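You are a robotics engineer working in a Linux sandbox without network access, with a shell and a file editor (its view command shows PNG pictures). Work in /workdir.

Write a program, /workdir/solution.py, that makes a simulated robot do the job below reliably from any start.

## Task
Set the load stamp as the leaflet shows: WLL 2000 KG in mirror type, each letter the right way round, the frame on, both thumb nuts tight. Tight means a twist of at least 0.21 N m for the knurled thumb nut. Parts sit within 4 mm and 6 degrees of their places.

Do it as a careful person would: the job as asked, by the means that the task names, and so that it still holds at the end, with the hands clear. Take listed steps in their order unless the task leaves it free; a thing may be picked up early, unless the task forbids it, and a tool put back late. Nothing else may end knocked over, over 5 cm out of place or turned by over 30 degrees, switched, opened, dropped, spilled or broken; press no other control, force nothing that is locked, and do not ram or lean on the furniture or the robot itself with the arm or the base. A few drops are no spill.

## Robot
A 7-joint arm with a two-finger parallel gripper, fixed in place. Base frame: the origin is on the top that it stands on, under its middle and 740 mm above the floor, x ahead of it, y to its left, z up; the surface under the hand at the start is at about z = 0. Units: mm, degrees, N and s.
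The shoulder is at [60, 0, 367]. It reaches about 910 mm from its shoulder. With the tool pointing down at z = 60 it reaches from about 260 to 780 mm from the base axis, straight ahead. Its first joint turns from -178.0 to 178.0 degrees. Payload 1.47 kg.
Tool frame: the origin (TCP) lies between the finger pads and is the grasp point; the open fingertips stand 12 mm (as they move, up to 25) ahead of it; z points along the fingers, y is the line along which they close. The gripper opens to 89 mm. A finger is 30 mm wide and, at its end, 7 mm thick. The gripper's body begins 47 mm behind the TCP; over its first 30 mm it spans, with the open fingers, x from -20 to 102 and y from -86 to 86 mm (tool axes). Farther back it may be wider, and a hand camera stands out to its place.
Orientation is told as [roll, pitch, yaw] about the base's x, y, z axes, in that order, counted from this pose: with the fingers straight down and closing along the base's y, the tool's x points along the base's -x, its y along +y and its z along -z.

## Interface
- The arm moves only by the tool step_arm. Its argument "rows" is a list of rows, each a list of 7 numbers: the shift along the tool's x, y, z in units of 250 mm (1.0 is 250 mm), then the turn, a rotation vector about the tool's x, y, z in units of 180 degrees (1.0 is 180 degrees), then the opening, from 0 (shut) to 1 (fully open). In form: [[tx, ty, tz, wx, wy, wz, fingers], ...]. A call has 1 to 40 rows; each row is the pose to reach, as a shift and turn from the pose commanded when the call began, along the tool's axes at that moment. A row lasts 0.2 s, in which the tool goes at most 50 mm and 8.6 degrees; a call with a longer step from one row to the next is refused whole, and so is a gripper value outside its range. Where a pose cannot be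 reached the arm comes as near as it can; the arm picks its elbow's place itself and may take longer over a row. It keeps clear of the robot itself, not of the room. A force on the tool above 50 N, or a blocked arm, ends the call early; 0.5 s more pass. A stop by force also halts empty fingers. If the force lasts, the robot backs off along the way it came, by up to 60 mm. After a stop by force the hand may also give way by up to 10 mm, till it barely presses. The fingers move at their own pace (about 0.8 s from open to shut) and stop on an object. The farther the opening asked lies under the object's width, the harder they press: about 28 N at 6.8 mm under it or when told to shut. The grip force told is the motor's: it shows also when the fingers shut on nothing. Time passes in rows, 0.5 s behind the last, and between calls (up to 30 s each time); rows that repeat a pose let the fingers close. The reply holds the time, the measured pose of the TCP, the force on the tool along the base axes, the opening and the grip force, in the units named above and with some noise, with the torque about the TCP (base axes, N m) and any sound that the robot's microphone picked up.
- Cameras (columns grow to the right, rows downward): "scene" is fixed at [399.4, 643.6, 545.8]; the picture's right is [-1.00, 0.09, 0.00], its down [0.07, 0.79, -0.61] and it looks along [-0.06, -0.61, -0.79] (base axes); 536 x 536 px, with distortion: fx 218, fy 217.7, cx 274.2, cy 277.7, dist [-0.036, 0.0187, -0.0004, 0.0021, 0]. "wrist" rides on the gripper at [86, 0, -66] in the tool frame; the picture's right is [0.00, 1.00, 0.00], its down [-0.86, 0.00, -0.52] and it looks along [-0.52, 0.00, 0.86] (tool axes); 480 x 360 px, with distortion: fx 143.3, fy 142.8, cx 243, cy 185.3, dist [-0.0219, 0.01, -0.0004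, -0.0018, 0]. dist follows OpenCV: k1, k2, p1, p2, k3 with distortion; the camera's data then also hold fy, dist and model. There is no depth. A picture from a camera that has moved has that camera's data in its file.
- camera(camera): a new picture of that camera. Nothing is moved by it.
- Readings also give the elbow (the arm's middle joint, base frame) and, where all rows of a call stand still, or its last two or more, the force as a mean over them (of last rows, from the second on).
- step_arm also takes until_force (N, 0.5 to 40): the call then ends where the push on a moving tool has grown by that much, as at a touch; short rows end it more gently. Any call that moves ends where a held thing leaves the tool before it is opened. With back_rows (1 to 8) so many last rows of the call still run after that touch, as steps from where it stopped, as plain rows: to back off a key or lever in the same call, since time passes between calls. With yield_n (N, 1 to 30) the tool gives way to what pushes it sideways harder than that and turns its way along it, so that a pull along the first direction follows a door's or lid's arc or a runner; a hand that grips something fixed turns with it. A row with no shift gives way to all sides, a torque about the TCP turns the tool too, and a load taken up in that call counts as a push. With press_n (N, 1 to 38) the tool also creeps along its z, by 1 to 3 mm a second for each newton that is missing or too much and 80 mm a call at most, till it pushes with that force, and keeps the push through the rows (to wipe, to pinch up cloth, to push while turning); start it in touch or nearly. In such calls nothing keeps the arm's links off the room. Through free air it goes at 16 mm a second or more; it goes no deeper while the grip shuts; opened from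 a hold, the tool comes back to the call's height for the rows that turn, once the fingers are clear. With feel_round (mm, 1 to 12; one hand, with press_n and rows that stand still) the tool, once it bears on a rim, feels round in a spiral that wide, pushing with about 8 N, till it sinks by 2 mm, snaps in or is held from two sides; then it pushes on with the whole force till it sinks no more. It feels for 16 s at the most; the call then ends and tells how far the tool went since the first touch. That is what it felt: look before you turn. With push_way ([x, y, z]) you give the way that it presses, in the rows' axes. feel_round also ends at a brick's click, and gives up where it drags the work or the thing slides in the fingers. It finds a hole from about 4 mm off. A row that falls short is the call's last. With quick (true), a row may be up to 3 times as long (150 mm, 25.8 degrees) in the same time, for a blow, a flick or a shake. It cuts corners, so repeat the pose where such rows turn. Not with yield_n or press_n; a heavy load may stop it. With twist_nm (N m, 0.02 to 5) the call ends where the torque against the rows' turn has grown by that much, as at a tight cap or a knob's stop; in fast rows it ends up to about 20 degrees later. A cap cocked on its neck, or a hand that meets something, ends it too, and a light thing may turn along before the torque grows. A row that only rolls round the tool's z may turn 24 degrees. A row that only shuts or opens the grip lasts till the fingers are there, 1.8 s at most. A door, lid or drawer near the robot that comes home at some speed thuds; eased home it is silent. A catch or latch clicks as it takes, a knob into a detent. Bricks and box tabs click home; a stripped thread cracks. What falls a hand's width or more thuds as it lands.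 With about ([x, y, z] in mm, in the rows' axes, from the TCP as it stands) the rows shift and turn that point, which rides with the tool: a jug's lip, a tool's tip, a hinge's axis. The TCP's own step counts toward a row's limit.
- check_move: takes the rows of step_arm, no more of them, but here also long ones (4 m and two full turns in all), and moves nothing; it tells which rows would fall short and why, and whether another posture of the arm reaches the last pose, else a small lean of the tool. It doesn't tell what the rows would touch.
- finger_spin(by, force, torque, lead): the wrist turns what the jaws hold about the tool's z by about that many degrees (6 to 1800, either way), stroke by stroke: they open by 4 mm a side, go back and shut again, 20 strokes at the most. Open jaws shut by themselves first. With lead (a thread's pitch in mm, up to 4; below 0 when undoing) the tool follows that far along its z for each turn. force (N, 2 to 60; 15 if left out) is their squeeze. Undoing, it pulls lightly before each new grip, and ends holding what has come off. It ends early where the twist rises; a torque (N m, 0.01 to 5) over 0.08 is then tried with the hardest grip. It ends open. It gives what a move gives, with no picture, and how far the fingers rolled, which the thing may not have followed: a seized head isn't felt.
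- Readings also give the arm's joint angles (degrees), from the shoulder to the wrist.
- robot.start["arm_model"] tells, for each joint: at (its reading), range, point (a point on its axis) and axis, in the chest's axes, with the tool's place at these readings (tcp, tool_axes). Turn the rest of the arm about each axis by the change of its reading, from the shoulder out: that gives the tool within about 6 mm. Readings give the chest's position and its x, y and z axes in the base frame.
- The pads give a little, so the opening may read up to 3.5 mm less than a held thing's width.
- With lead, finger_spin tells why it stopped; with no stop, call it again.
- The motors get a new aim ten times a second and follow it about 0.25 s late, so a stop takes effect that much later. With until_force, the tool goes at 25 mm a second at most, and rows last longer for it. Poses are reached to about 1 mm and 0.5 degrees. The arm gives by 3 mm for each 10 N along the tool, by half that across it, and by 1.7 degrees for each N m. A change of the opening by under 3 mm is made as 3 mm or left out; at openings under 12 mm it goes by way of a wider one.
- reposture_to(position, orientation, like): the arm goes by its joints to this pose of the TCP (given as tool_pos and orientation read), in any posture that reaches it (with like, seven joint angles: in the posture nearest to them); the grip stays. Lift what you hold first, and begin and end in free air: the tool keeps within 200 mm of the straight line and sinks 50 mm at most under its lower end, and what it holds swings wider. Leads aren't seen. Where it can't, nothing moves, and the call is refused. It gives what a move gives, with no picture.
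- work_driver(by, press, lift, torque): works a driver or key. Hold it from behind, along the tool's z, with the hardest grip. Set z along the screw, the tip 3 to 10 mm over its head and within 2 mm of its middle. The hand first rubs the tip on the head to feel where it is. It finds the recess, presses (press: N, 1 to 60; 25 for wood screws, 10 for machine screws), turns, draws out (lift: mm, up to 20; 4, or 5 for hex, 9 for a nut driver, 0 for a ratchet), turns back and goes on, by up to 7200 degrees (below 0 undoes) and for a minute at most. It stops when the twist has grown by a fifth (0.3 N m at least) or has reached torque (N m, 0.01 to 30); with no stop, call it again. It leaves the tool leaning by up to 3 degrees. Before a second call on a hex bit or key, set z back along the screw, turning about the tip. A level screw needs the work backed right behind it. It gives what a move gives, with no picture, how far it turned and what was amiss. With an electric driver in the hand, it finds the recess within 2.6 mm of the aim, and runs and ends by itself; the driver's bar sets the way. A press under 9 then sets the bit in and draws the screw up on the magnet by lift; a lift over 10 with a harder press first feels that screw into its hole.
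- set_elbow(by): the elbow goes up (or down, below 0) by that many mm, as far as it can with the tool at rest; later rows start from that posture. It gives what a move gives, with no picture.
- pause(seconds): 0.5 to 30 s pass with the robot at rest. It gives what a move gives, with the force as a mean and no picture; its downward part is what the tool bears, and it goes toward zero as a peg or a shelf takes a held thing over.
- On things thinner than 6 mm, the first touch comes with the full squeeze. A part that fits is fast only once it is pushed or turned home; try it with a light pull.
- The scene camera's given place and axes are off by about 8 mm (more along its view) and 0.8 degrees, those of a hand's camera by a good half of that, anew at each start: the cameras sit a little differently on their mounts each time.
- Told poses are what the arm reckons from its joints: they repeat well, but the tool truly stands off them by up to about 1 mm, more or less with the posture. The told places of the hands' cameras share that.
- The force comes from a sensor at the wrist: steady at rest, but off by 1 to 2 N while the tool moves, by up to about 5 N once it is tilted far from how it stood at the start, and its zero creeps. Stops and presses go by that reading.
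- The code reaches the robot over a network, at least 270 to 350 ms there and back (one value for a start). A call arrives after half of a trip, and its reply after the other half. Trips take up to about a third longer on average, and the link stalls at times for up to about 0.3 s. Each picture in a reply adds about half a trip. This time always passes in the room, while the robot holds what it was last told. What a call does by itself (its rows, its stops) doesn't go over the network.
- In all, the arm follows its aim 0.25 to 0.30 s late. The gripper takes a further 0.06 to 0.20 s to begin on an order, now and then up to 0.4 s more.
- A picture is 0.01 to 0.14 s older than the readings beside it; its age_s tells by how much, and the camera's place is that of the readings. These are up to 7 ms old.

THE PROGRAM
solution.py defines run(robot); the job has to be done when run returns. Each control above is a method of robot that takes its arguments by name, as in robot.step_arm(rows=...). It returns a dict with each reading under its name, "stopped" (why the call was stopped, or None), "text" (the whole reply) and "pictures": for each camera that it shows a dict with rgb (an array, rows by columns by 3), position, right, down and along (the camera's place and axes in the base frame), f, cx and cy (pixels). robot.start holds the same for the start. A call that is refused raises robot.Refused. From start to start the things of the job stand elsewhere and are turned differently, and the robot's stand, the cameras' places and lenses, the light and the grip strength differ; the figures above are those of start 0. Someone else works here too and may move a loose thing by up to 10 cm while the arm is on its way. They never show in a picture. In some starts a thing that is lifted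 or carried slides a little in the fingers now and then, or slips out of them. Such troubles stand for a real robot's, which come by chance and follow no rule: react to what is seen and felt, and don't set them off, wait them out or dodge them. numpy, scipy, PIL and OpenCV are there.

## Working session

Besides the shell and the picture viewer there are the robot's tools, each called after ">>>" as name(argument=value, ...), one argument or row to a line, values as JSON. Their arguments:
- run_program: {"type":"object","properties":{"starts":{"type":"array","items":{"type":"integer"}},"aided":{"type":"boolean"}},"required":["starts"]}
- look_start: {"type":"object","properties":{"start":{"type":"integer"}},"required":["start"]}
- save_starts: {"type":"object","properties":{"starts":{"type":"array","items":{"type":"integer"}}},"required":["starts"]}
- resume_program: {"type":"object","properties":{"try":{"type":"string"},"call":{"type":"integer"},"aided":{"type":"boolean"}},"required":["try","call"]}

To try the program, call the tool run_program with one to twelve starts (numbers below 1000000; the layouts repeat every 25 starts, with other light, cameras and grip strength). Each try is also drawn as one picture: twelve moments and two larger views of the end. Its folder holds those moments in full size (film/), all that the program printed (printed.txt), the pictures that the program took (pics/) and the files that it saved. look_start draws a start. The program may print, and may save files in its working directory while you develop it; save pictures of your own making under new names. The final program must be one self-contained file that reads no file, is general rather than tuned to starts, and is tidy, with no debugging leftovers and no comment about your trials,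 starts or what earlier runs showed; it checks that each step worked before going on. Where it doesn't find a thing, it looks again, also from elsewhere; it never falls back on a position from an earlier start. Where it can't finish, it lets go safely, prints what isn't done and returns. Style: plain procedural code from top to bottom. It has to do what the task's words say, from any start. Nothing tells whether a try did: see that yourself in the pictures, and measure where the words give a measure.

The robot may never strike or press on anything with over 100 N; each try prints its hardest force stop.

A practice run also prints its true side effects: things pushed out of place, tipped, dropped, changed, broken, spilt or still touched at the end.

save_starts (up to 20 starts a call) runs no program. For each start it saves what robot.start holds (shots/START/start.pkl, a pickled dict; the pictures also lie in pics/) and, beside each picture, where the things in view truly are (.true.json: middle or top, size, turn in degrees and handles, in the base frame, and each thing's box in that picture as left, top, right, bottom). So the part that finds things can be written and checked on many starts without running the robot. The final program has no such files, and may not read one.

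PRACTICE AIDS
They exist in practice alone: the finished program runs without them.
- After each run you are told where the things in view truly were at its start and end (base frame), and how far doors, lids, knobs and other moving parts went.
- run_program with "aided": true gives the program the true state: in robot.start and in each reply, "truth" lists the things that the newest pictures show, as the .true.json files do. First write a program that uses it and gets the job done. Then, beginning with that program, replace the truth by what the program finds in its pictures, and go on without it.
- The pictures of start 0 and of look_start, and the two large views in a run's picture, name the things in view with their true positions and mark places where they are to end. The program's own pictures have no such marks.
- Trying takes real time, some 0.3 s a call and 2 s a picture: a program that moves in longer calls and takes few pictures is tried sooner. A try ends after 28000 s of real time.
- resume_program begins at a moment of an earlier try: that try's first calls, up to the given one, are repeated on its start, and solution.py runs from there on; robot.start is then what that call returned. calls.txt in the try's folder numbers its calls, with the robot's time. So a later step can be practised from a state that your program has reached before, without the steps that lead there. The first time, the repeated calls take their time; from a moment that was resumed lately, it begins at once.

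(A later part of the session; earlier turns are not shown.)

```bash
cd /workdir && cat src/80_job.py
```

```text
# ---------------------------------------------------------------- setting the line

def on_holder(x, z):
    return world.holder["pose"] @ shift(x, 0, z)


def along_holder(pose):
    return at(inv(world.holder["pose"]) @ pose)[0]


def slot(n):
    """How far along the holder the middle of the line's nth block belongs."""
    return POCKET_END - sum(WIDTH[kind] for kind in LINE[:n]) - WIDTH[LINE[n]] / 2


def move_holder(pose):
    """Takes a new pose for the holder, and so for all that is set on it."""
    change = pose @ inv(world.holder["pose"])
    for thing in world.things:
        if thing.get("set") or thing is world.holder:
            thing["pose"] = change @ thing["pose"]


def holder_face():
    """What shows the holder's place: its own top, or the frame once that covers it."""
    return world.frame if world.frame.get("set") else world.holder


def holder_stays():
    """Whether a new picture shows the holder where it was."""
    view, face = snap(), holder_face()
    which, pixels, normals = find_edges(view, face, 3, obstacles([face], 0))
    expected = project(view, apply(face["pose"], outline(face["kind"])[0][which]))[0]
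    agreeing = abs(((pixels - expected) * normals).sum(1)) < 1.3
    return agreeing.sum() > max(15, 0.6 * len(which))


def measure_holder():
    """Looks at the holder from both ends, after seeking it from higher up if it is not where it was."""
    face = holder_face()
    for _ in range(3):
        before, views = face["pose"], look_down(world.holder["pose"], [(-90, 0), (90, 0)], 190)
        agreeing = fit_edges([face], views, (8, 4, 2, 1.5), (3, 3, 0, 0, 0, 2))
        change, face["pose"] = face["pose"] @ inv(before), before
        if agreeing > 110:
            return move_holder(change @ world.holder["pose"])
        views = look_down(world.holder["pose"], [(-120, 0), (120, 0)], 330)
        found, share = match_patches("stamp" if face is world.frame else "holder", views, at(before), 200, HOLDER_TOP)
        move_holder(found if share > 0.4 else world.holder["pose"])
    raise Trouble("the holder is not to be seen")


def in_pocket(block):
    """Whether a block stands square in the pocket, the right way round."""
    pose = inv(world.holder["pose"]) @ block["pose"]
    turned = min(abs(yaw_of(pose)), 180 - abs(yaw_of(pose)) if block["kind"] in SYMMETRIC else 180)
    return turned < 8 and lean_of(pose) < 6 and (abs(at(pose) - POCKET_FLOOR * Z) < (POCKET_END, 2.5, 3)).all()


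def clear_holder(may_stay):
    """Takes away the loose parts that have fallen onto the holder, but for one that may stay."""
    for _ in range(6):
        room = moved(world.holder["pose"], spans((-150, 150, -27, 27, POCKET_FLOOR, 100)))
        parts = [part for part in known(*WIDTH, "nut") if not part.get("set") and not may_stay(part)
                 and clearance(moved(part["pose"], solid(part["kind"])), room)[0] < -1]
        if not parts:
            return
        if not any(map(shift_part, parts)):
            drag(parts[0])
    raise Trouble("something lies on the holder")


def carry_over(x, z, yaw=0, joints=None):
    """Takes the held thing to above a place on the holder, makes sure that the holder is still there, and tells the place."""
    travel(on_holder(x, z + 65) @ turn(Z, yaw) @ arm.hold, joints)
    if not holder_stays():
        measure_holder()
        travel(on_holder(x, z + 65) @ turn(Z, yaw) @ arm.hold, joints)
    return on_holder(x, z) @ turn(Z, yaw)


def leave_in_pocket(spiral):
    """Lets the held block go in the pocket, feeling it in if it bears high. In doubt, it is looked at."""
    block = arm.held
    doubt = not feel_into(on_holder(0, POCKET_FLOOR), 3.5, 8, spiral)
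    release(on_holder(along_holder(block["pose"]), POCKET_FLOOR))
    move(shift(0, 0, 55) @ arm.aim)
    if doubt:
        confirm(block)


def bring_block(kind, x):
    """Lets a block into the pocket at x, where there is room for the fingers."""
    block = take_part(kind, lambda block: setting_grasp(block, on_holder(x, POCKET_FLOOR)))
    if lower_onto(carry_over(x, POCKET_FLOOR), expected=11) > 19:
        raise Trouble(f"something is in the way of the {kind}")
    leave_in_pocket(3)
    return block


def bring_last_block(kind, x):
    """Stands the block on the holder's end, takes it anew by its rear, slides it up to the line and presses it in."""
    stage = -POCKET_END - 11
    block = take_part(kind, lambda block: setting_grasp(block, on_holder(stage, HOLDER_TOP)))
    if lower_onto(carry_over(stage, HOLDER_TOP)) > 14:
        raise Trouble(f"something is in the way of the {kind}")
    release(on_holder(stage, HOLDER_TOP))
    hold = shift(-5, 0, 11 + tip(BODY)) @ shift(-at(arm.hold)) @ arm.hold
    move(block["pose"] @ hold)
    arm.width = grip(0)
    arm.held, arm.hold = block, hold
    move(shift(0, 0, 2) @ arm.aim)
    touch(on_holder(x + 8, HOLDER_TOP + 2) @ hold, 2.5, 15)
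    touch(shift(0, 0, POCKET_FLOOR - HOLDER_TOP - 5) @ arm.aim, 5, 5)
    leave_in_pocket(2)
    return block


def push_home(block, x):
    """Pushes a block along the pocket with the shut fingers; tells whether it met the one before it at x."""
    half = WIDTH[block["kind"]] / 2
    start = max(along_holder(block["pose"]) - 8, half - POCKET_END - 3.5)
    behind = shift(-half - FINGER_WIDTH / 2, 0, HOLDER_TOP + 2.5 + tip(0))
    hands = np.array([behind @ DOWN, behind @ turn(Z, 180) @ DOWN])
    best, joints = easiest(on_holder(start, 0) @ hands)
    hand, closed = hands[best], False
    grip(0)
    travel(on_holder(start, 35) @ hand, joints)
    if touch(on_holder(start, 0) @ hand, 6, 2, pace=6) <= 2:
        closed = abs(touch(on_holder(x + 5, 0) @ hand, 4, 7.5) - 5) < 2.5
        block["pose"] = on_holder(x if closed else along_holder(arm.pose @ inv(hand)), POCKET_FLOOR)
    back = shift(-(8 if closed else 2) * world.holder["pose"][:3, 0]) @ arm.aim
    move(back, shift(0, 0, 60) @ back)
    return closed


def add_block(n):
    """Adds the nth block to the line, closed up to the one before it, and checks it."""
    kind, x, last = LINE[n], slot(n), n == len(LINE) - 1
    search(kind)
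    clear_holder(lambda part: part["kind"] == kind and in_pocket(part))
    block = max(filter(in_pocket, loose(kind)), key=lambda part: along_holder(part["pose"]), default=None)
    block = block or (bring_last_block(kind, x) if last else bring_block(kind, x - GAP))
    closed = last or push_home(block, x)
    grip(WIDE)
    if not (closed and (kind == "blank" or is_there(block))):
        measure_holder()
        block = look_again(block)
        if not (block and block["kind"] == kind and in_pocket(block) and abs(along_holder(block["pose"]) - x) < 3):
            raise Trouble(f"the {kind} is not in its place")
    block.update(pose=on_holder(x, POCKET_FLOOR), set=True)
    world.line.append(block)


def set_block(n):
    """Sets the line up to its nth block. If that keeps failing with no block lost, the one before it is set anew."""
    if world.attempt % 4 == 3 and world.line and not lacking(LINE[n]):
        look_again(world.line[-1])
    for k in range(len(world.line), n + 1):
        add_block(k)


# ---------------------------------------------------------------- the frame

def measure_frame(pose, reaches, give, rolls=(0,)):
    """Fits the frame, from this pose on, to pictures of its ends from both sides; tells whether they show it."""
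    views = [view for x, y in ((-80, -70), (-80, 70), (80, 70), (80, -70))
             for view in look(at(pose @ shift(x, 0, 0)), at(pose @ shift(x, y, 0)) + 150 * Z)]
    fits = [{"kind": "frame", "pose": pose @ turn(X, roll)} for roll in rolls]
    for fit in fits:
        fit["score"] = fit_edges([fit], views, reaches, give)
    world.frame.update(best_first(fits)[0])
    return world.frame["score"] > 150


def find_frame():
    """Finds the frame, however it lies: first round the place where it was, then in a wider ring."""
    frame, views = world.frame, []
    around = shift(at(frame["pose"])[:2], 0)
    for spots in ([(0, 0)], [(-170, -170), (170, -170), (170, 170), (-170, 170)]):
        views += look_down(around, spots, 330)
        pose, share = match_patches("frame", views, at(around), 300, REST_TOP, range(0, 180, 3))
        if share > 0.3 and measure_frame(shift(0, 0, 16) @ pose, (20, 14, 10, 6, 4, 2, 1.5), (9, 9, 12, 4, 4, 5), (0, -50, 50)):
            sunk = -apply(frame["pose"], oblong(146, FRAME_WIDTH / 2, 0))[:, 2].min()
            frame["pose"] = shift(0, 0, max(0, sunk)) @ frame["pose"]
            world.things.append(frame)
            return frame
    raise Trouble("the frame is not to be found")


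def frame_offsets():
    """How far the frame's holes are from their seats at the most: sideways and in height."""
    holes = apply(inv(on_holder(0, FRAME_SEAT)) @ world.frame["pose"], [(STUD_AT, 0, 0), (-STUD_AT, 0, 0)])
    offsets = abs(holes) - STUD_AT * X
    return length(offsets[:, :2]).max(), offsets[:, 2].max()


def frame_is_seated():
    """Whether new pictures show the frame lying flat on the holder, over the studs."""
    forget(world.frame)
    grip(WIDE)
    if not measure_frame(on_holder(0, FRAME_SEAT), (6, 4, 2, 1.5), (2, 2, 4, 0, 2, 1)) or max(frame_offsets()) > 3:
        return False
    world.frame.update(pose=on_holder(0, FRAME_SEAT), set=True)
    world.things.append(world.frame)
    return True


def press_frame_down():
    """Presses on both ends of the frame with the shut fingers, between the window and the stud."""
    grip(0)
    for x in (108, -108):
        goals = on_holder(x, FRAME_SEAT + FRAME_THICK + tip(0)) @ np.array([turn(Z, 90), turn(Z, -90)]) @ DOWN
        best, joints = easiest(goals)
        travel(shift(0, 0, 60) @ goals[best], joints)
        touch(shift(0, 0, -4) @ goals[best], 10, 5)
        move(shift(0, 0, 60) @ goals[best])


def measure_frame_in_hand():
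    """Finds from a new picture how far the frame has slid and tipped between the fingers."""
    frame, views, axes = arm.held, [snap()], shift(-at(arm.pose)) @ arm.pose
    fit_edges([frame], views, (20, 14, 9, 5, 2, 1.5), (6, 0, 4, 0, 5, 0), axes)
    if fit_edges([dict(frame)], views, (2, 1.5), (1, 1, 1, 0, 1, 0.3), axes) < 20:
        raise Trouble("the frame does not sit square in the fingers")
    arm.hold = inv(frame["pose"]) @ arm.pose


def frame_grasps(width, rails, rolls):
    """Grasps across the whole frame or across one of its rails, the best first. The tips may go right down to the table."""
    options = list(itertools.product(rails, rolls, (0, 180), (0, -15, 15, -25, 25), (0, -15, 15, -35, 35), (-5.7, -2.7, 0)))
    holds = np.array([shift(0, rail, 0) @ turn(X, roll) @ turn(Z, flip) @ hold_from_above(side, low, tilt, width)
                      for rail, roll, flip, tilt, side, low in options])
    costs = np.array([(abs(roll) + abs(tilt) + abs(side)) / 6 + low for _, roll, _, tilt, side, low in options])
    return best_grasps(world.frame, holds, width, costs, np.arange(len(holds)) // 3, sink=1.7)


def take_frame():
    """Takes the frame across its width; where there is no room for that, it is first shifted by a rail, or dragged."""
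    rail = (FRAME_WIDTH - RAIL) / 2
    for _ in range(3):
        grasps = frame_grasps(FRAME_WIDTH, [0], [0])
        if grasps:
            return pick_up(world.frame, grasps[0])
        grasps = frame_grasps(RAIL, (-rail, rail), (0, -20, 20, -40, 40))
        if grasps:
            pick_up(world.frame, grasps[0], 4)
            put_aside()
        else:
            drag(world.frame)
    raise Trouble("the fingers cannot get at the frame")


def lower_frame():
    """Lowers the held frame over the studs and the line, and lets it go once it is down."""
    seat, joints = either_way_round(on_holder(0, FRAME_SEAT))
    travel(shift(0, 0, 60) @ seat @ arm.hold, joints)
    measure_frame_in_hand()
    for along, yaw in ((0, 0), (0, 0.4), (0, -0.4), (1.5, 0), (-1.5, 0), (0, 0.9), (0, -0.9)):
        aimed = seat @ flat(along, 0, yaw)
        move(shift(0, 0, 34) @ aimed @ arm.hold, rest=1, until_force=15)
        measure_frame_in_hand()
        move(shift(0, 0, 26) @ aimed @ arm.hold, rest=1, until_force=6)
        touch(aimed @ arm.hold, 4, 25)
        if feel_into(seat, 7, 8, 2):
            touch(shift(0, 0, -height_over(seat) - 1) @ arm.aim, 5, 9)
            release(seat)
            return move(shift(0, 0, 70) @ arm.aim)
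    raise Trouble("the frame does not go onto the studs")


def put_frame_on():
    grip(WIDE)
    if not known("frame"):
        find_frame()
    aside, above = frame_offsets()
    if aside > 60:
        measure_holder()
    if aside > 3 or above > STUD_TOP - FRAME_SEAT - 3:
        take_frame()
        lower_frame()
    if not frame_is_seated():
        press_frame_down()
        if not frame_is_seated():
            raise Trouble("the frame is not seated")


# ---------------------------------------------------------------- the nuts

def over_stud(x, z, hold):
    """The easiest clear turn for a nut in this hold to sit on the stud, and the arm's posture for it."""
    goals = np.array([on_holder(x, z) @ turn(Z, yaw) @ hold for yaw in range(0, 360, 30)])
    room = hand_room(goals, NUT_WIDTH, NUT_WIDTH + 12, obstacles(known("nut"), 0))
    best, joints = easiest(goals, np.where(room > 1, 0, np.inf))
    return 30 * best, joints


def put_nut_on(x):
    """Lets a nut down over the stud at x, to where the thread begins."""
    nut = take_part("nut", nut_grasp)
    place = carry_over(x, THREAD_TOP, *over_stud(x, THREAD_TOP, arm.hold))
    lower_onto(place, expected=11)
    if not feel_into(place, 4, 6, 4):
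        raise Trouble("the nut does not go onto the stud")
    release(place)
    move(shift(0, 0, 50) @ arm.aim)
    return nut


def come_over_nut(x, hold, opening):
    """Brings the open hand over the stud at x; tells the tool's pose for this hold on a nut that is down."""
    yaw, joints = over_stud(x, NUT_SEAT, hold)
    goal = on_holder(x, NUT_SEAT) @ turn(Z, yaw) @ hold
    grip(opening)
    travel(shift(0, 0, 45) @ goal, joints)
    return goal


def stands_twist(twist):
    """Turns the gripped nut slowly; tells whether the reading of the twist rose as far as this."""
    move(arm.aim @ turn(Z, 15), spin=0.5, twist_nm=max(0.05, twist - arm.reply["torque"][2]))
    return "torque" in (arm.reply["stopped"] or "")


def run_nut_down(nut, x):
    """Turns the nut on till it resists, then tries it with a firm grip; tells whether it stood that twist."""
    goal = come_over_nut(x, hold_from_above(0, HUB_HEIGHT, 0, NUT_WIDTH), NUT_WIDTH + 12)
    for margin in np.linspace(0.075, 0.025, 11):
        blocked = touch(flat(*at(goal)[:2], yaw_of(arm.aim @ DOWN), at(goal)[2]) @ DOWN, 6, 3, pace=5) > 3
        idle = arm.reply["torque"][2]
        gripped = not blocked and abs(grip(0) - NUT_WIDTH) < 3.5
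        stood = gripped and nut.get("resists") and stands_twist(idle + TIGHT + margin)
        if gripped and not stood:
            reply = arm.robot.finger_spin(by=720, force=25, torque=TIGHT + 0.06, lead=NUT_PITCH)
            nut["resists"] = bool(note(reply, True)["stopped"])
        grip(NUT_WIDTH + 12)
        if stood or not gripped:
            break
    move(shift(0, 0, 45) @ arm.aim)
    if not gripped:
        forget(nut)
    return stood


def nut_is_down(x):
    """Whether the fingertips, on both sides of the stud, feel the nut's head as low as it sits on the frame."""
    opening = STUD_WIDTH + 7
    goal = come_over_nut(x, hold_from_above(0, NUT_HEIGHT, 0, opening), opening)
    height = touch(shift(0, 0, -6) @ goal, 4, 8) - 6
    move(shift(0, 0, 45) @ goal)
    return abs(height) < 2.5


def fasten(x):
    """Puts a nut on the stud at x, unless one is there, and tightens it."""
    def on_stud(nut):
        return length((at(nut["pose"]) - at(on_holder(x, 0)))[:2]) < 6 and lean_of(nut["pose"]) < 15

    if not any(map(on_stud, known("nut"))):
        search("nut")
    clear_holder(on_stud)
    nut = next(filter(on_stud, known("nut")), None) or put_nut_on(x)
    nut["set"] = True
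    grip(WIDE)
    measure_holder()
    if not run_nut_down(nut, x):
        raise Trouble("the nut does not come tight")
    if not nut_is_down(x):
        raise Trouble("the nut is not down on the frame")


# ---------------------------------------------------------------- the job

STEPS = [("finding the parts", survey),
         *[(f"setting block {n + 1} ({kind})", set_block, n) for n, kind in enumerate(LINE)],
         ("putting the frame on", put_frame_on),
         ("tightening the first nut", fasten, STUD_AT),
         ("tightening the second nut", fasten, -STUD_AT),
         ("trying the first nut again", fasten, STUD_AT)]


def insist(name, step, *arguments):
    """Does a step; after a trouble it frees the hand and begins the step again. Tells whether the step was done."""
    for world.attempt in range(12):
        try:
            if world.attempt:
                let_go()
            step(*arguments)
            return True
        except Exception as trouble:
            print(f"Trouble in {name}: {trouble}.")
    return False


def run(robot):
    learn_arm(robot)
    world.lens_in_hand = inv(arm.pose) @ view_of(robot.start["pictures"]["wrist"]).told
    left = list(itertools.dropwhile(lambda step: insist(*step), STEPS))
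    if not insist("clearing the hand", let_go) and arm.held:
        set_down_here()
    print("Not done: " + ", ".join(step[0] for step in left) + "." if left else "The stamp is set and both nuts are tight.")
```

```bash
cd /workdir && cat src/50_small.py; cat dev/main.py dev/log.py dev/off.py; cat tmp/sp.py tmp/ed.py
```

```text
# ---------------------------------------------------------------- finding blocks and nuts

PATCH, PATCH_CELL = 75, 0.75


def goldness(rgb):
    """How far each pixel has the colour of a block's foot or letter, from 0 to 1."""
    smooth = cv2.GaussianBlur(rgb, (0, 0), 0.9)
    tint, light = chroma(smooth) - world.wood, smooth[..., 0] / np.median(rgb[:rgb.shape[0] // 2, :, 0])
    yellow = tint @ [1, -0.38]
    around = cv2.medianBlur(np.uint8(1000 * np.clip(yellow, 0, 0.05)), 61) / 1000
    gold = np.clip((yellow - around - 0.04) / 0.05, 0, 1) * np.clip(1.5 - tint[..., 1] / 0.1, 0, 1)
    return np.float32(gold * np.clip(3 * light - 0.6, 0, 1))


def darkness(rgb):
    green = cv2.GaussianBlur(rgb[..., 1], (0, 0), 0.9)
    return np.float32(np.clip(2.5 * np.log((cv2.medianBlur(np.uint8(green), 51) + 4.0) / (green + 4)) - 0.5, 0, 1))


def edge_maps(rgb, cell):
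    """For eight directions, how clearly an edge runs that way at each cell, from -1 to 1."""
    logs = np.log(rgb + 10)
    along_y, along_x = np.gradient(logs - 0.6 * logs.mean(2, keepdims=True), cell, axis=(0, 1))
    slopes = np.array([length(along_y * np.cos(a) - along_x * np.sin(a)) for a in np.arange(8) * np.pi / 8])
    slopes = slopes / (slopes.max(0) + 0.025)
    return slopes - np.roll(slopes, 4, 0)


def roundness(edges, radius):
    """How clearly a circle with a radius of so many cells runs round each cell."""
    steps = [np.int32(np.round([-radius * np.cos(a), radius * np.sin(a)])) for a in np.arange(16) * np.pi / 8]
    return np.mean([np.roll(edges[k % 8], step, (0, 1)) for k, step in enumerate(steps)], 0)


def block_cues(view):
    """The gold and the dark in a picture that no known block explains."""
    mask = np.ones(view.rgb.shape[:2], np.float32)
    for block in known(*WIDTH):
        pixels, seen = project(view, apply(block["pose"], corners(block["kind"])))
        if seen.any():
            cv2.fillConvexPoly(mask, cv2.convexHull(np.int32(pixels.round())), 0)
    return np.dstack([goldness(view.rgb), darkness(view.rgb)]) * cv2.erode(mask, None)[..., None]


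def likely_spots(views, middle, half, cell=2):
    """Places round a point, at about its height, that may hold a part: (strength, 'block' or 'nut', point)."""
    points, maps, seen = mosaic(views, middle, half, cell, block_cues)
    gold, dark = np.moveaxis(cv2.GaussianBlur(maps * seen[..., None], (0, 0), 8 / cell), -1, 0)
    edges = edge_maps(mosaic(views, middle, half, cell)[1], cell)
    nut = 0.8 * roundness(edges, NUT_WIDTH / 2 / cell) + 0.4 * roundness(edges, STUD_WIDTH / 2 / cell) - gold - 0.2
    block = np.minimum(gold * 4, 1) * np.minimum(0.3 + dark * 4, 1) + gold / 2
    spots = []
    for sort, strength, mass in (("block", block, gold * (dark + gold)), ("nut", nut, nut.clip(0) ** 4)):
        peaks = (strength == cv2.dilate(np.float64(strength), np.ones((11, 11)))) & (strength > 0.1) & seen
        for value, point in zip(strength[peaks], points[peaks]):
            for _ in range(3):
                near = length(points - point) < 22
                point = np.average(points[near], 0, mass[near] + 1e-9)
            spots.append((float(value), sort, point))
    return sorted(spots, key=lambda spot: -spot[0])


@functools.lru_cache(None)
def gold_faces(kind):
    """Points on a block's foot and letter, and their normals times the area that each stands for."""
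    if kind == "nut":
        return np.zeros((2, 0, 3))
    half, points, normals = np.array([WIDTH[kind], FLANGE, FLANGE_TOP]) / 2, [], []
    for axis, sign in itertools.product(range(3), (-1, 1)):
        counts = np.where(np.arange(3) == axis, 1, np.round(half / 2.2)).astype(int)
        ticks = [[sign] if k == axis else (np.arange(n) + 0.5) / n * 2 - 1 for k, n in enumerate(counts)]
        face = [half * p + half * Z for p in itertools.product(*ticks)]
        points += face
        normals += [np.eye(3)[axis] * sign * 4 * half.prod() / half[axis] / len(face)] * len(face)
    for x, y in itertools.product(np.arange(-15, 15.1, 2.0), np.arange(-8, 8.1, 2.0)):
        if sum(cv2.pointPolygonTest(np.float32(ring), (x, y), False) > 0 for ring in GLYPHS.get(kind, [])) % 2:
            points.append((x, y, FACE))
            normals.append(4 * Z)
    return np.array(points), np.array(normals)


def clue_maps(view, middle):
    """The view laid flat round a point, as a stack of maps: edges in eight directions, then gold."""
    _, maps, seen = mosaic([view], middle, PATCH, PATCH_CELL, lambda view: np.dstack([view.rgb, goldness(view.rgb)]))
    edges = edge_maps(cv2.GaussianBlur(maps[..., :3], (0, 0), 1.1), PATCH_CELL)
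    stack = np.concatenate([edges - 0.2, 0.45 * (maps[None, ..., 3] - 0.3)])
    return np.float32(stack * cv2.erode(np.uint8(seen), np.ones((7, 7)))), eye_of(view), middle


def agreement(kind, poses, clues, shifts=np.zeros((1, 2))):
    """How well a part agrees with the views at each of the poses, moved by each of the level shifts."""
    (edges, ways), (faces, normals) = outline(kind), gold_faces(kind)
    model, total = np.vstack([edges, faces]), np.zeros((len(poses), len(shifts)))
    points = apply(poses, model)
    for stack, eye, middle in clues:
        own_eyes, size = apply(inv(poses), [eye]), stack.shape[1]
        scale = (eye[2] - middle[2]) / (eye[2] - points[..., 2:])
        flats = eye[:2] + (points[..., :2] - eye[:2]) * scale
        ends = apply(poses, edges + ways)
        runs = eye[:2] + (ends[..., :2] - eye[:2]) * (eye[2] - middle[2]) / (eye[2] - ends[..., 2:]) - flats[:, :len(edges)]
        layers = np.round(np.arctan2(runs[..., 1], runs[..., 0]) / np.pi * 8) % 8
        layers = np.hstack([layers, np.full((len(poses), len(faces)), 8)])
        weights = np.hstack([length(runs), (unit(own_eyes - faces) * normals).sum(2)])
        which, k = np.nonzero((weights > 0.3) & ~hidden(np.broadcast_to(model, points.shape), own_eyes, solid(kind)))
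        cells = np.clip((flats[which, k] - middle[:2] + PATCH) / PATCH_CELL, 0, size - 1) + layers[which, k, None] * [0, size]
        pixels = np.float32(cells[:, None]) + np.float32(scale[which, k, None] / PATCH_CELL) * np.float32(shifts)
        values = sample(stack.reshape(-1, size), pixels)
        total += np.float32((which == np.arange(len(poses))[:, None]) * weights[which, k]) @ values
    return total / len(clues)


def ground_at(point):
    """The height of the large thing, or the table, on which something at this point would rest."""
    ground = 0
    for thing in known("board", "holder", "rest", "frame"):
        poses, halves = moved(thing["pose"], shape(thing["kind"]))
        under = (abs(apply(inv(poses), [point])[:, 0]) < halves)[:, :2].all(1) & (halves[:, :2].max(1) > 10)
        in_pocket = thing is world.holder and (abs(apply(inv(thing["pose"]), [point])[0, :2]) < (POCKET_END, 9)).all()
        ground = max([ground, POCKET_FLOOR] if in_pocket else [ground, *(at(poses)[:, 2] + halves[:, 2])[under]])
    return ground


def corners(kind):
    poses, halves = solid(kind)
    return apply(poses, halves[:, None] * list(itertools.product((-1, 1), repeat=3))).reshape(-1, 3)


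def rested(kind, attitude, point, ground):
    """A part in this attitude with its middle over the point and its lowest corner on the ground."""
    middle = apply(attitude, [(0, 0, top_of(kind) / 2)])[0]
    return shift(point[:2] - middle[:2], ground - apply(attitude, corners(kind))[:, 2].min()) @ attitude


def lies(kind):
    """The attitudes in which a part rests on a level top: on its foot, its side, its front and its head."""
    if kind == "nut":
        return [np.eye(4), turn(Y, 90), turn(X, 180)]
    slant = np.degrees(np.arctan2((FLANGE - BODY) / 2, min(top_of(kind), BODY_TOP) - FLANGE_TOP))
    return [np.eye(4), turn(Y, 90), turn(X, 90 + slant), turn(X, 180)]


def attitudes(kind, point, leans):
    """The ways in which a part can rest near the point, either level or leaning on a step: (attitude, ground)."""
    near, wide = ({ground_at(point + far * way) for way in (0, X, -X, Y, -Y)} for far in (14, 32))
    if not leans:
        return list(itertools.product(lies(kind), near))
    tilts = [turn(turn(Z, way)[:3, 0], 22) for way in range(0, 360, 45)] + [turn(X, 45), turn(Y, 45)]
    return [(tilt @ lie, ground) for tilt in tilts for lie in lies(kind) for ground in near if ground < max(wide)]


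def best_first(parts):
    return sorted(parts, key=lambda part: -part["score"])


def guesses(kinds, point, leans, clues):
    """Rough poses of parts near the point, the likeliest first."""
    ticks, found = np.arange(-14, 15, 2), []
    shifts = np.array([s for s in itertools.product(ticks, ticks) if length(s) < 15.5])
    posts = np.array([shift(point + [*s, 0]) for s in shifts])[:, None], np.ones((1, 3))
    room = clearance(posts, obstacles(known(*LARGE), -9))
    shifts = shifts[room >= min(3, room.max())]
    for kind in kinds:
        for attitude, ground in attitudes(kind, point, leans):
            pose = rested(kind, attitude, np.zeros(2), ground)
            poses = np.array([flat(*point[:2], yaw) for yaw in range(0, 360, 10)]) @ pose
            scores = agreement(kind, poses, clues, shifts)
            best, moved_by = np.unravel_index(scores.argmax(), scores.shape)
            found.append({"kind": kind, "pose": shift(shifts[moved_by], 0) @ poses[best], "score": scores.max()})
    return best_first(found)


def refined(starts, leans, views, clues):
    """The parts fitted to their edges, either way round, the best first. One that runs into a known part counts less."""
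    parts = [dict(start, pose=start["pose"] @ turn(Z, half_turn)) for start in starts
             for half_turn in ([0] if start["kind"] in SYMMETRIC else [0, 180])]
    for part in parts:
        fit_edges([part], views, (3, 2, 1.5) if leans else (3, 1.5), (5, 5, 3 * leans, 8 * leans, 8 * leans, 8))
        room = clearance(moved(part["pose"], solid(part["kind"])), obstacles(known(*LARGE), -50))[0]
        weight = np.interp(room, (-6, -2), (0.5, 1)) * (0.93 if leans else 1)
        part["score"] = agreement(part["kind"], part["pose"][None], clues)[0, 0] * weight
    return best_first(parts)


def is_leaning(part):
    return min(abs(lean_of(part["pose"]) - lean_of(lie)) for lie in lies(part["kind"])) > 6


def read_part(views, point, kinds):
    """The part that the views show near the point, with its kind, its pose and how well it agrees."""
    clues = [clue_maps(view, point) for view in views]
    level = refined(guesses(kinds, point, False, clues)[:8], False, views, clues)
    leaning = refined(level[:1] + guesses(kinds, point, True, clues)[:10], True, views, clues)
    return best_first([*level, *filter(is_leaning, leaning)])[0]
RESUME=None
try: RESUME=open('/workdir/dev/resume.txt').read().split() or None
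except FileNotFoundError: pass
def spy(name,show):
    f=globals()[name]
    def g(*a,**k):
        t0=time.process_time(); r=f(*a,**k); log('  ##',name,show(r,*a,**k),f'{time.process_time()-t0:.1f}s'); return r
    globals()[name]=g
def rel(P): p=inv(world.holder['pose'])@P; return f"uvz{at(p).round(1)} yaw{yaw_of(p):.0f} lean{lean_of(p):.0f}"
def desc(t): return t and f"{t['kind']} {rel(t['pose'])} s{t.get('score',0):.0f}"
spy('inspect',lambda r,s,p,e=None:f"{s} {apply(inv(world.holder['pose']),[p])[0].round()} -> {desc(r)}")
spy('read_part',lambda r,*a:desc(r))
spy('is_there',lambda r,t:f"{desc(t)} {r}")
spy('fit_edges',lambda r,T,V,reaches,*a,**k:f"{r} {len(V)}v "+(desc(T[0]) if T and T[0]['kind']!='holder' else str(at(T[0]['pose']).round(2))+f" {yaw_of(T[0]['pose']):.2f}") if T else '')
_fit=fit_edges
def fit_edges(T,*a,**k):
    return (_fit if T and T[0]['kind'] not in (*WIDTH,'nut') else _fit.__closure__[0].cell_contents)(T,*a,**k)
_agree=agreement
def agreement(kind,poses,clues,shifts=np.zeros((1,2))):
    r=_agree(kind,poses,clues,shifts)
    if len(shifts)==289: log('  ## agreement',kind,r.max(1).round(),shifts[r[0].argmax()])
    return r
spy('plan_shift',lambda r,b:f"{desc(b)} -> "+(f"w{r[0]['width']:.0f} cost{r[0]['cost']:.1f} tilt{lean_of(b['pose']@r[0]['hold'],-Z):.0f} to {rel(r[1])} tilt{lean_of(r[1]@r[0]['hold'],-Z):.0f}" if r else 'None'))
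spy('setting_grasp',lambda r,b,p:f"{desc(b)} -> "+(f"cost{r['cost']:.1f} side{at(r['hold'])[0]}" if r else 'None'))
spy('holder_stays',lambda r:r); spy('try_travel',lambda r,*a:r) if 0 else 0; spy('feel_into',lambda r,*a:r)
spy('drag',lambda r,t:desc(t))
spy('height_over',lambda r,p:f"{r:.1f}")
spy('touch',lambda r,*a,**k:f"{r:.1f}")
_print=print
def print(*a,**k):
    _print(*a,**k)
    if 'file' not in k: _print('PRINT',*a,file=LOG)
_snap=snap; VIEWS=[]
def snap():
    v=_snap(); VIEWS.append((CALLS[0],v.told,v.lens,v.gap,cv2.imencode('.png',v.rgb.astype(np.uint8))[1]))
    if arm.held: truth(arm.held['kind']); log('   HELD',desc(arm.held))
    return v
def insist(name, step, *arguments):
    for attempt in range(10):
        world.attempt=attempt
        try:
            if attempt: let_go()
            step(*arguments); return True
        except Exception as trouble:
            print(f"Trouble in {name}: {trouble}.")
            if not isinstance(trouble,Trouble):
                import traceback; log(traceback.format_exc())
            if hasattr(world,'holder'): checkpoint(f'T{CALLS[0]}')
            if attempt>=6: return False
def run(robot):
    robot=Logged(robot); first=0
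    if RESUME: restore(robot,f'/workdir/runs/{RESUME[0]}/state_{RESUME[1]}.pkl'); first=int(RESUME[-1])
    else: learn_arm(robot); world.lens_in_hand = inv(arm.pose) @ view_of(robot.start["pictures"]["wrist"]).told
    try:
        for k,step in list(enumerate(STEPS))[first:]:
            if k: checkpoint(k)
            log('STEP',k,step[0])
            if not insist(*step): print('GAVE UP'); break
            truth(*KIND.values()) if k in (9,13) and step[0]!='toss' else truth(LINE[k-1] if 0<k<9 else 'frame' if k==10 else 'nut') if k else [log('   KNOWN',desc(t)) for t in world.things]
        else: print('DONE')
        insist('clearing',let_go)
    finally: [pickle.dump(VIEWS[k:k+60],open(f'views_{k}.pkl','wb')) for k in range(0,len(VIEWS),60)]

# ---- dev only: logging
import pickle, time
np.set_printoptions(suppress=True,precision=2,linewidth=170)
KIND={'letter w block':'W','letter l block':'L','blank block':'blank','figure two block':'2','zero block':'0','kilogram block':'KG','figure four block':'4','letter t block':'T','knurled thumb nut':'nut','clamp frame':'frame','type holder':'holder','frame rest':'rest','type board':'board','leaflet':'leaflet'}
LOG=open('log.txt','w',buffering=1); CALLS=[0]
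def log(*a): print(*a,file=LOG)
class Logged:
    def __init__(s,r): s.r=r; s.truth=r.start.get('truth')
    def __getattr__(s,n):
        f=getattr(s.r,n)
        if n in('start','Refused'): return f
        def call(**k):
            import sys
            who=[]; fr=sys._getframe(1)
            while fr and len(who)<4: who.append(fr.f_code.co_name); fr=fr.f_back
            try: r=f(**k)
            except s.r.Refused as e:
                CALLS[0]+=1; log(CALLS[0],n,'REFUSED',e); raise
            CALLS[0]+=1
            a={x:y for x,y in k.items() if x not in('rows','position','orientation','like')}
            if 'tool_pos' in r:
                H=world.holder['pose'] if hasattr(world,'holder') else np.eye(4)
                P=shift(r['tool_pos']); P[:3,:3]=Rotation.from_euler('xyz',r['orientation'],degrees=True).as_matrix(); P=inv(H)@P
                F=np.array(r.get('mean force',r['wrist_force']))@H[:3,:3]; T=np.array(r['torque'])@H[:3,:3]
                extra=[l for l in r['text'].split('\n') if l.split(':')[0] not in('t','tool_pos','orientation','wrist_force','mean force','torque','opening','grip_force','joint angles','elbow','chest position','chest axes',"joints allow a turn about the tool's z of") and l.strip()]
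                log(CALLS[0],f"t{r['t']:.0f}",'<'.join(who[::1][:3]),n if n!='step_arm' else len(k['rows']),a or '','uvz',at(P).round(1),'rpy',Rotation.from_matrix(P[:3,:3]).as_euler('xyz',degrees=True).round(1),'F',F.round(1),'T',T.round(2),'op',r['opening'],'|',' / '.join(extra)[:330])
            else: log(CALLS[0],'<'.join(who[:3]),n,a)
            if r.get('truth'): s.truth=r['truth']
            return r
        return call
def checkpoint(tag):
    pickle.dump((dict(vars(world)),{k:v for k,v in vars(arm).items() if k not in('robot','reply')}),open(f'state_{tag}.pkl','wb')); log('CHECKPOINT',tag,'call',CALLS[0])
def restore(robot,f):
    w,a=pickle.load(open(f,'rb')); world.rounds=0; world.used=[]; world.count={'block':11,'nut':2}; world.line=[t for t in w['things'] if t.get('set') and t['kind'] in WIDTH]; vars(world).update(w); arm.failed=[]; vars(arm).update(a); arm.robot=robot; note(robot.start)
def truth(*ks):
    H=world.holder['pose']
    for t in arm.robot.truth or []:
        if KIND[t['name']] in ks: log('   TRUE',KIND[t['name']],apply(inv(H),[t['centre']])[0].round(1),'yaw',round((t['yaw']-yaw_of(H)+180)%360-180),'tilt',t['tilt'],t['foot_top_z'],{k:v for k,v in t.items() if k not in('name','centre','yaw','tilt','foot_top_z','size','box')} )
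_mf=measure_frame
def measure_frame(*a):
    r=_mf(*a); p=inv(world.holder['pose'])@world.frame['pose']; log('  ## frame rpy',Rotation.from_matrix(p[:3,:3]).as_euler('xyz',degrees=True).round(1),'offs',np.round(frame_offsets(),1)); truth('frame'); return r
_insp=inspect
def inspect(s,p,e=None):
    r=_insp(s,p,e)
    if hasattr(world,'table'):
        H=world.holder['pose']
        for t in arm.robot.truth or []:
            if KIND[t['name']] not in LARGE and length(np.subtract(t['centre'],p)[:2])<25: log('   TRUE',KIND[t['name']],apply(inv(H),[t['centre']])[0].round(1),'yaw',round((t['yaw']-yaw_of(H)+180)%360-180),'tilt',t['tilt'],t['foot_top_z'], 'found mid',r and apply(inv(H),[middle_of(r)])[0].round(1))
    return r
import glob,pickle,sys,time
sys.path.insert(0,'/workdir/dev')
for f in sorted(glob.glob('/workdir/src/*.py')): exec(compile(open(f).read(),f,'exec'))
from truth import things as true_things
np.set_printoptions(suppress=True,precision=2,linewidth=170)
KIND={'letter w block':'W','letter l block':'L','blank block':'blank','figure two block':'2','zero block':'0','kilogram block':'KG','figure four block':'4','letter t block':'T','knurled thumb nut':'nut','clamp frame':'frame','type holder':'holder','frame rest':'rest','type board':'board','leaflet':'leaflet'}
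def from_truth(T):
    out=[]
    for t in T:
        k=KIND[t['name']]; P=flat(*t['centre'][:2],t['yaw'],t['foot_top_z'][0])
        if k=='holder': P=P@shift(0,-49.4,0)
        out.append(dict(kind=k,pose=P,tilt=t['tilt'],true=t))
    H=[t for t in out if t['kind']=='holder'][0]['pose']
    if not any(t['kind']=='leaflet' for t in out): out.append(dict(kind='leaflet',pose=H@shift(20,300,0),tilt=0))
    return out
def fake(i):
    learn_arm(SimpleNamespace(start=pickle.load(open(f'/workdir/shots/{i%25}/start.pkl','rb'))))
DATA={int(f.split('start')[1].split('/')[0]):f for f in sorted(glob.glob('/workdir/runs/01[234]_start*/data.pkl'))}
def save(f,im): cv2.imwrite(f,np.ascontiguousarray(np.clip(im,0,255).astype(np.uint8)[...,::-1]) if im.ndim==3 else np.clip(im,0,255).astype(np.uint8))
def load(i):
    d=pickle.load(open(DATA[i],'rb')); fake(i)
    V=[SimpleNamespace(**dict(v,rgb=np.float32(v['rgb']))) for v in d['views']]
    world.mount=np.eye(4); world.things=[]; world.unseen=0; world.views=[]
    world.lens_in_hand=inv(V[0].tool)@V[0].told
    T=from_truth(d['truth'])
    return V,T
def tiles(t,k,f='/workdir/tmp/a.png'):
    t=[np.dstack([x]*3) if x.ndim==2 else x for x in t]
    while len(t)%k: t.append(t[0]*0)
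    save(f,np.vstack([np.hstack(t[r*k:r*k+k]) for r in range(len(t)//k)]))
def of(T,k): return [t for t in T if t['kind']==k]
def err(P,T,k):
    e=min([inv(t['pose'])@P for t in of(T,k)],key=lambda e:length(at(e)[:2])); return np.r_[at(e)[:2],(yaw_of(e)+90)%180-90].round(1)
def big(i):
    V,T=load(i)
    hi=[v for v in V if v.tag=='high']; mid=[v for v in V if v.tag in('high','mid')]
    c=np.mean([eye_of(v) for v in hi],0)
    _,rgb,seen=mosaic(hi,c*[1,1,0],400,8); ch=chroma(rgb)[seen]; world.wood=np.median(ch[ch[:,1]<np.median(ch[:,1])+0.05],0)
    H,s=match_patches('holder',hi,c,500,22); F,f=match_patches('frame',hi,at(H),400,26,range(0,180,3))
    y=round(yaw_of(H))
    L,l=match_patches('leaflet',mid,at(H@shift(0,300,0)),160,0,range(y-16,y+17,2))
    B=[match_patches('board',mid,at(H@shift(u,0,0)),160,9,range(y-45,y+46,2))[0] for u in(-300,300)]
    world.things=[dict(kind='holder',pose=H),dict(kind='frame',pose=shift(0,0,21)@F),dict(kind='leaflet',pose=L)]+[dict(kind='board',pose=b) for b in B]
    return V,T
def ready(i):
    V,T=load(i); c=pickle.load(open(f'/workdir/tmp/cal{i}.pkl','rb')); world.mount,world.things,world.wood=c['mount'],c['things'],c['wood']
    for t in T: t['views']=[v for v in V if v.tag==('close',t.get('true',{}).get('name'),tuple(t.get('true',{}).get('centre',())))]
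    return V,T
def state(run,k):
    fake(int(run.split('start')[1]))
    w,a=pickle.load(open(f'/workdir/runs/{run}/state_{k}.pkl','rb')); world.rounds=0; world.used=[]; world.count={'block':11,'nut':2}; world.line=[t for t in w['things'] if t.get('set') and t['kind'] in WIDTH]; vars(world).update(w); vars(arm).update(a); arm.reply={'opening':arm.opening}
    return {c:SimpleNamespace(told=t,lens=l,gap=g,rgb=np.float32(cv2.imdecode(r,1))) for f in glob.glob(f'/workdir/runs/{run}/views_*.pkl') for c,t,l,g,r in pickle.load(open(f,'rb'))}
def rel(P): p=inv(world.holder['pose'])@P; return f"uvz{at(p).round(1)} yaw{yaw_of(p):.0f} lean{lean_of(p):.0f}"
def desc(t): return t and f"{t['kind']} {rel(t['pose'])} s{t.get('score',0):.0f}"
exec(open('/workdir/dev/off.py').read())
import os
for run in sys.argv[1:]:
    run=os.path.basename(run); V=state(run,1); world.attempt=0
    L=open(f'/workdir/runs/{run}/log.txt').read().split('\n'); i=[k for k,l in enumerate(L) if '## read_part' in l][0]
    cams=[int(l.split()[0]) for l in L[:i] if 'camera' in l]
    k=[k for k,l in enumerate(L) if '## fit_edges' in l][1]; n=int(L[k].split()[3][:-1]); last=[int(l.split()[0]) for l in L[:k] if 'camera' in l][-n:]
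    parts=known(*WIDTH,'nut'); world.things=[t for t in world.things if t['kind'] not in (*WIDTH,'nut')]
    spots=[s for s in likely_spots([V[c] for c in last],np.array([*at(world.holder['pose'])[:2],14]),600) if s[0]>0.22 and is_free(s[2],['board'],1)]
    real=lambda s:min(length((middle_of(p)-s[2])[:2]) for p in parts)<25
    tr=sorted((round(max([s[0] for s in spots if length((middle_of(p)-s[2])[:2])<25]+[0]),2),p['kind']) for p in parts)
    fa=sorted([round(s[0],2) for s in spots if not real(s)])[::-1]
    print(run[9:],world.wood.round(2),len(parts),'true',tr[:4],'false',len(fa),fa[:6])
def sub(f,a,b,cnt=1):
    f='/workdir/'+f; s=open(f).read(); assert s.count(a)>=1,(f,a); open(f,'w').write(s.replace(a,b,cnt))
def between(f,a,b,new):
    f='/workdir/'+f; s=open(f).read(); i=s.index(a); j=s.index(b,i) if b else len(s); open(f,'w').write(s[:i]+new+s[j:])
```

```bash
cd /workdir && cp -r src tmp/src_ctx8 && nproc && time (ls -d runs/031_* runs/030_* | OMP_NUM_THREADS=1 xargs -P4 -n6 python3 tmp/sp.py | sort)
```

```text
2
305 [-0.3  -0.71] 13 true [(0.23, 'blank'), (0.67, 'T'), (0.71, 'nut'), (0.71, 'nut')] false 0 []
307 [-0.25 -0.67] 13 true [(0.71, 'nut'), (0.74, 'nut'), (0.83, '0'), (0.87, 'blank')] false 0 []
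308 [-0.2 -0.6] 13 true [(0.52, 'T'), (0.66, '4'), (0.68, 'nut'), (0.71, 'nut')] false 2 [0.29, 0.22]
309 [-0.1  -0.33] 13 true [(0.56, 'T'), (0.56, 'blank'), (0.67, 'nut'), (0.71, 'nut')] false 2 [0.28, 0.24]
310 [-0.15 -0.55] 13 true [(0.41, '0'), (0.69, 'T'), (0.69, 'nut'), (0.72, '4')] false 0 []
311 [-0.24 -0.63] 13 true [(0.39, 'blank'), (0.68, 'nut'), (0.68, 'nut'), (0.75, '4')] false 0 []
312 [ 0.06 -0.11] 13 true [(0.4, 'T'), (0.54, 'blank'), (0.57, 'L'), (0.68, 'nut')] false 0 []
313 [-0.19 -0.56] 12 true [(0.44, 'L'), (0.58, 'T'), (0.66, 'nut'), (0.67, 'nut')] false 1 [1.15]
314 [-0.28 -0.67] 13 true [(0.42, 'T'), (0.64, 'nut'), (0.71, 'nut'), (0.84, 'L')] false 1 [0.23]
315 [-0.19 -0.55] 12 true [(0.32, 'T'), (0.49, 'L'), (0.7, 'blank'), (0.71, 'nut')] false 1 [0.58]
316 [-0.18 -0.49] 13 true [(0.65, 'blank'), (0.67, 'nut'), (0.69, 'nut'), (0.82, 'T')] false 0 []
317 [-0.14 -0.48] 13 true [(0.69, 'nut'), (0.72, 'nut'), (0.82, 'T'), (0.99, 'W')] false 0 []
400 [-0.21 -0.61] 13 true [(0.67, 'blank'), (0.67, 'nut'), (0.73, 'nut'), (0.77, 'T')] false 0 []
401 [-0.23 -0.6 ] 13 true [(0.5, 'T'), (0.55, 'blank'), (0.66, '4'), (0.72, 'W')] false 0 []
402 [-0.18 -0.52] 12 true [(0.53, 'T'), (0.63, 'blank'), (0.67, 'nut'), (0.72, 'nut')] false 2 [1.14, 0.94]
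403 [-0.17 -0.53] 13 true [(0.59, 'blank'), (0.6, 'T'), (0.61, 'nut'), (0.65, 'nut')] false 0 []
404 [-0.16 -0.44] 12 true [(0.64, 'T'), (0.67, 'nut'), (0.7, 'nut'), (0.77, '4')] false 3 [1.25, 0.34, 0.25]
405 [-0.23 -0.64] 13 true [(0, 'blank'), (0.6, 'T'), (0.68, 'nut'), (0.71, 'nut')] false 4 [0.8, 0.35, 0.26, 0.26]
406 [-0.19 -0.55] 13 true [(0.47, 'T'), (0.59, 'L'), (0.67, '4'), (0.72, 'nut')] false 0 []
407 [-0.14 -0.47] 13 true [(0.69, 'nut'), (0.71, 'nut'), (0.8, '4'), (0.81, '0')] false 0 []
413 [-0.22 -0.65] 13 true [(0.62, 'T'), (0.66, 'nut'), (0.7, 'nut'), (0.74, 'L')] false 0 []
414 [-0.19 -0.55] 13 true [(0.43, 'T'), (0.64, 'nut'), (0.73, 'nut'), (0.76, 'blank')] false 0 []
418 [-0.22 -0.61] 13 true [(0.45, 'blank'), (0.6, '0'), (0.65, 'nut'), (0.73, 'nut')] false 0 []
419 [-0.22 -0.65] 12 true [(0.63, 'nut'), (0.63, 'nut'), (0.91, '4'), (1.03, 'T')] false 5 [0.55, 0.3, 0.29, 0.25, 0.24]
real	0m42.879s
user	1m18.648s
sys	0m4.135s
```

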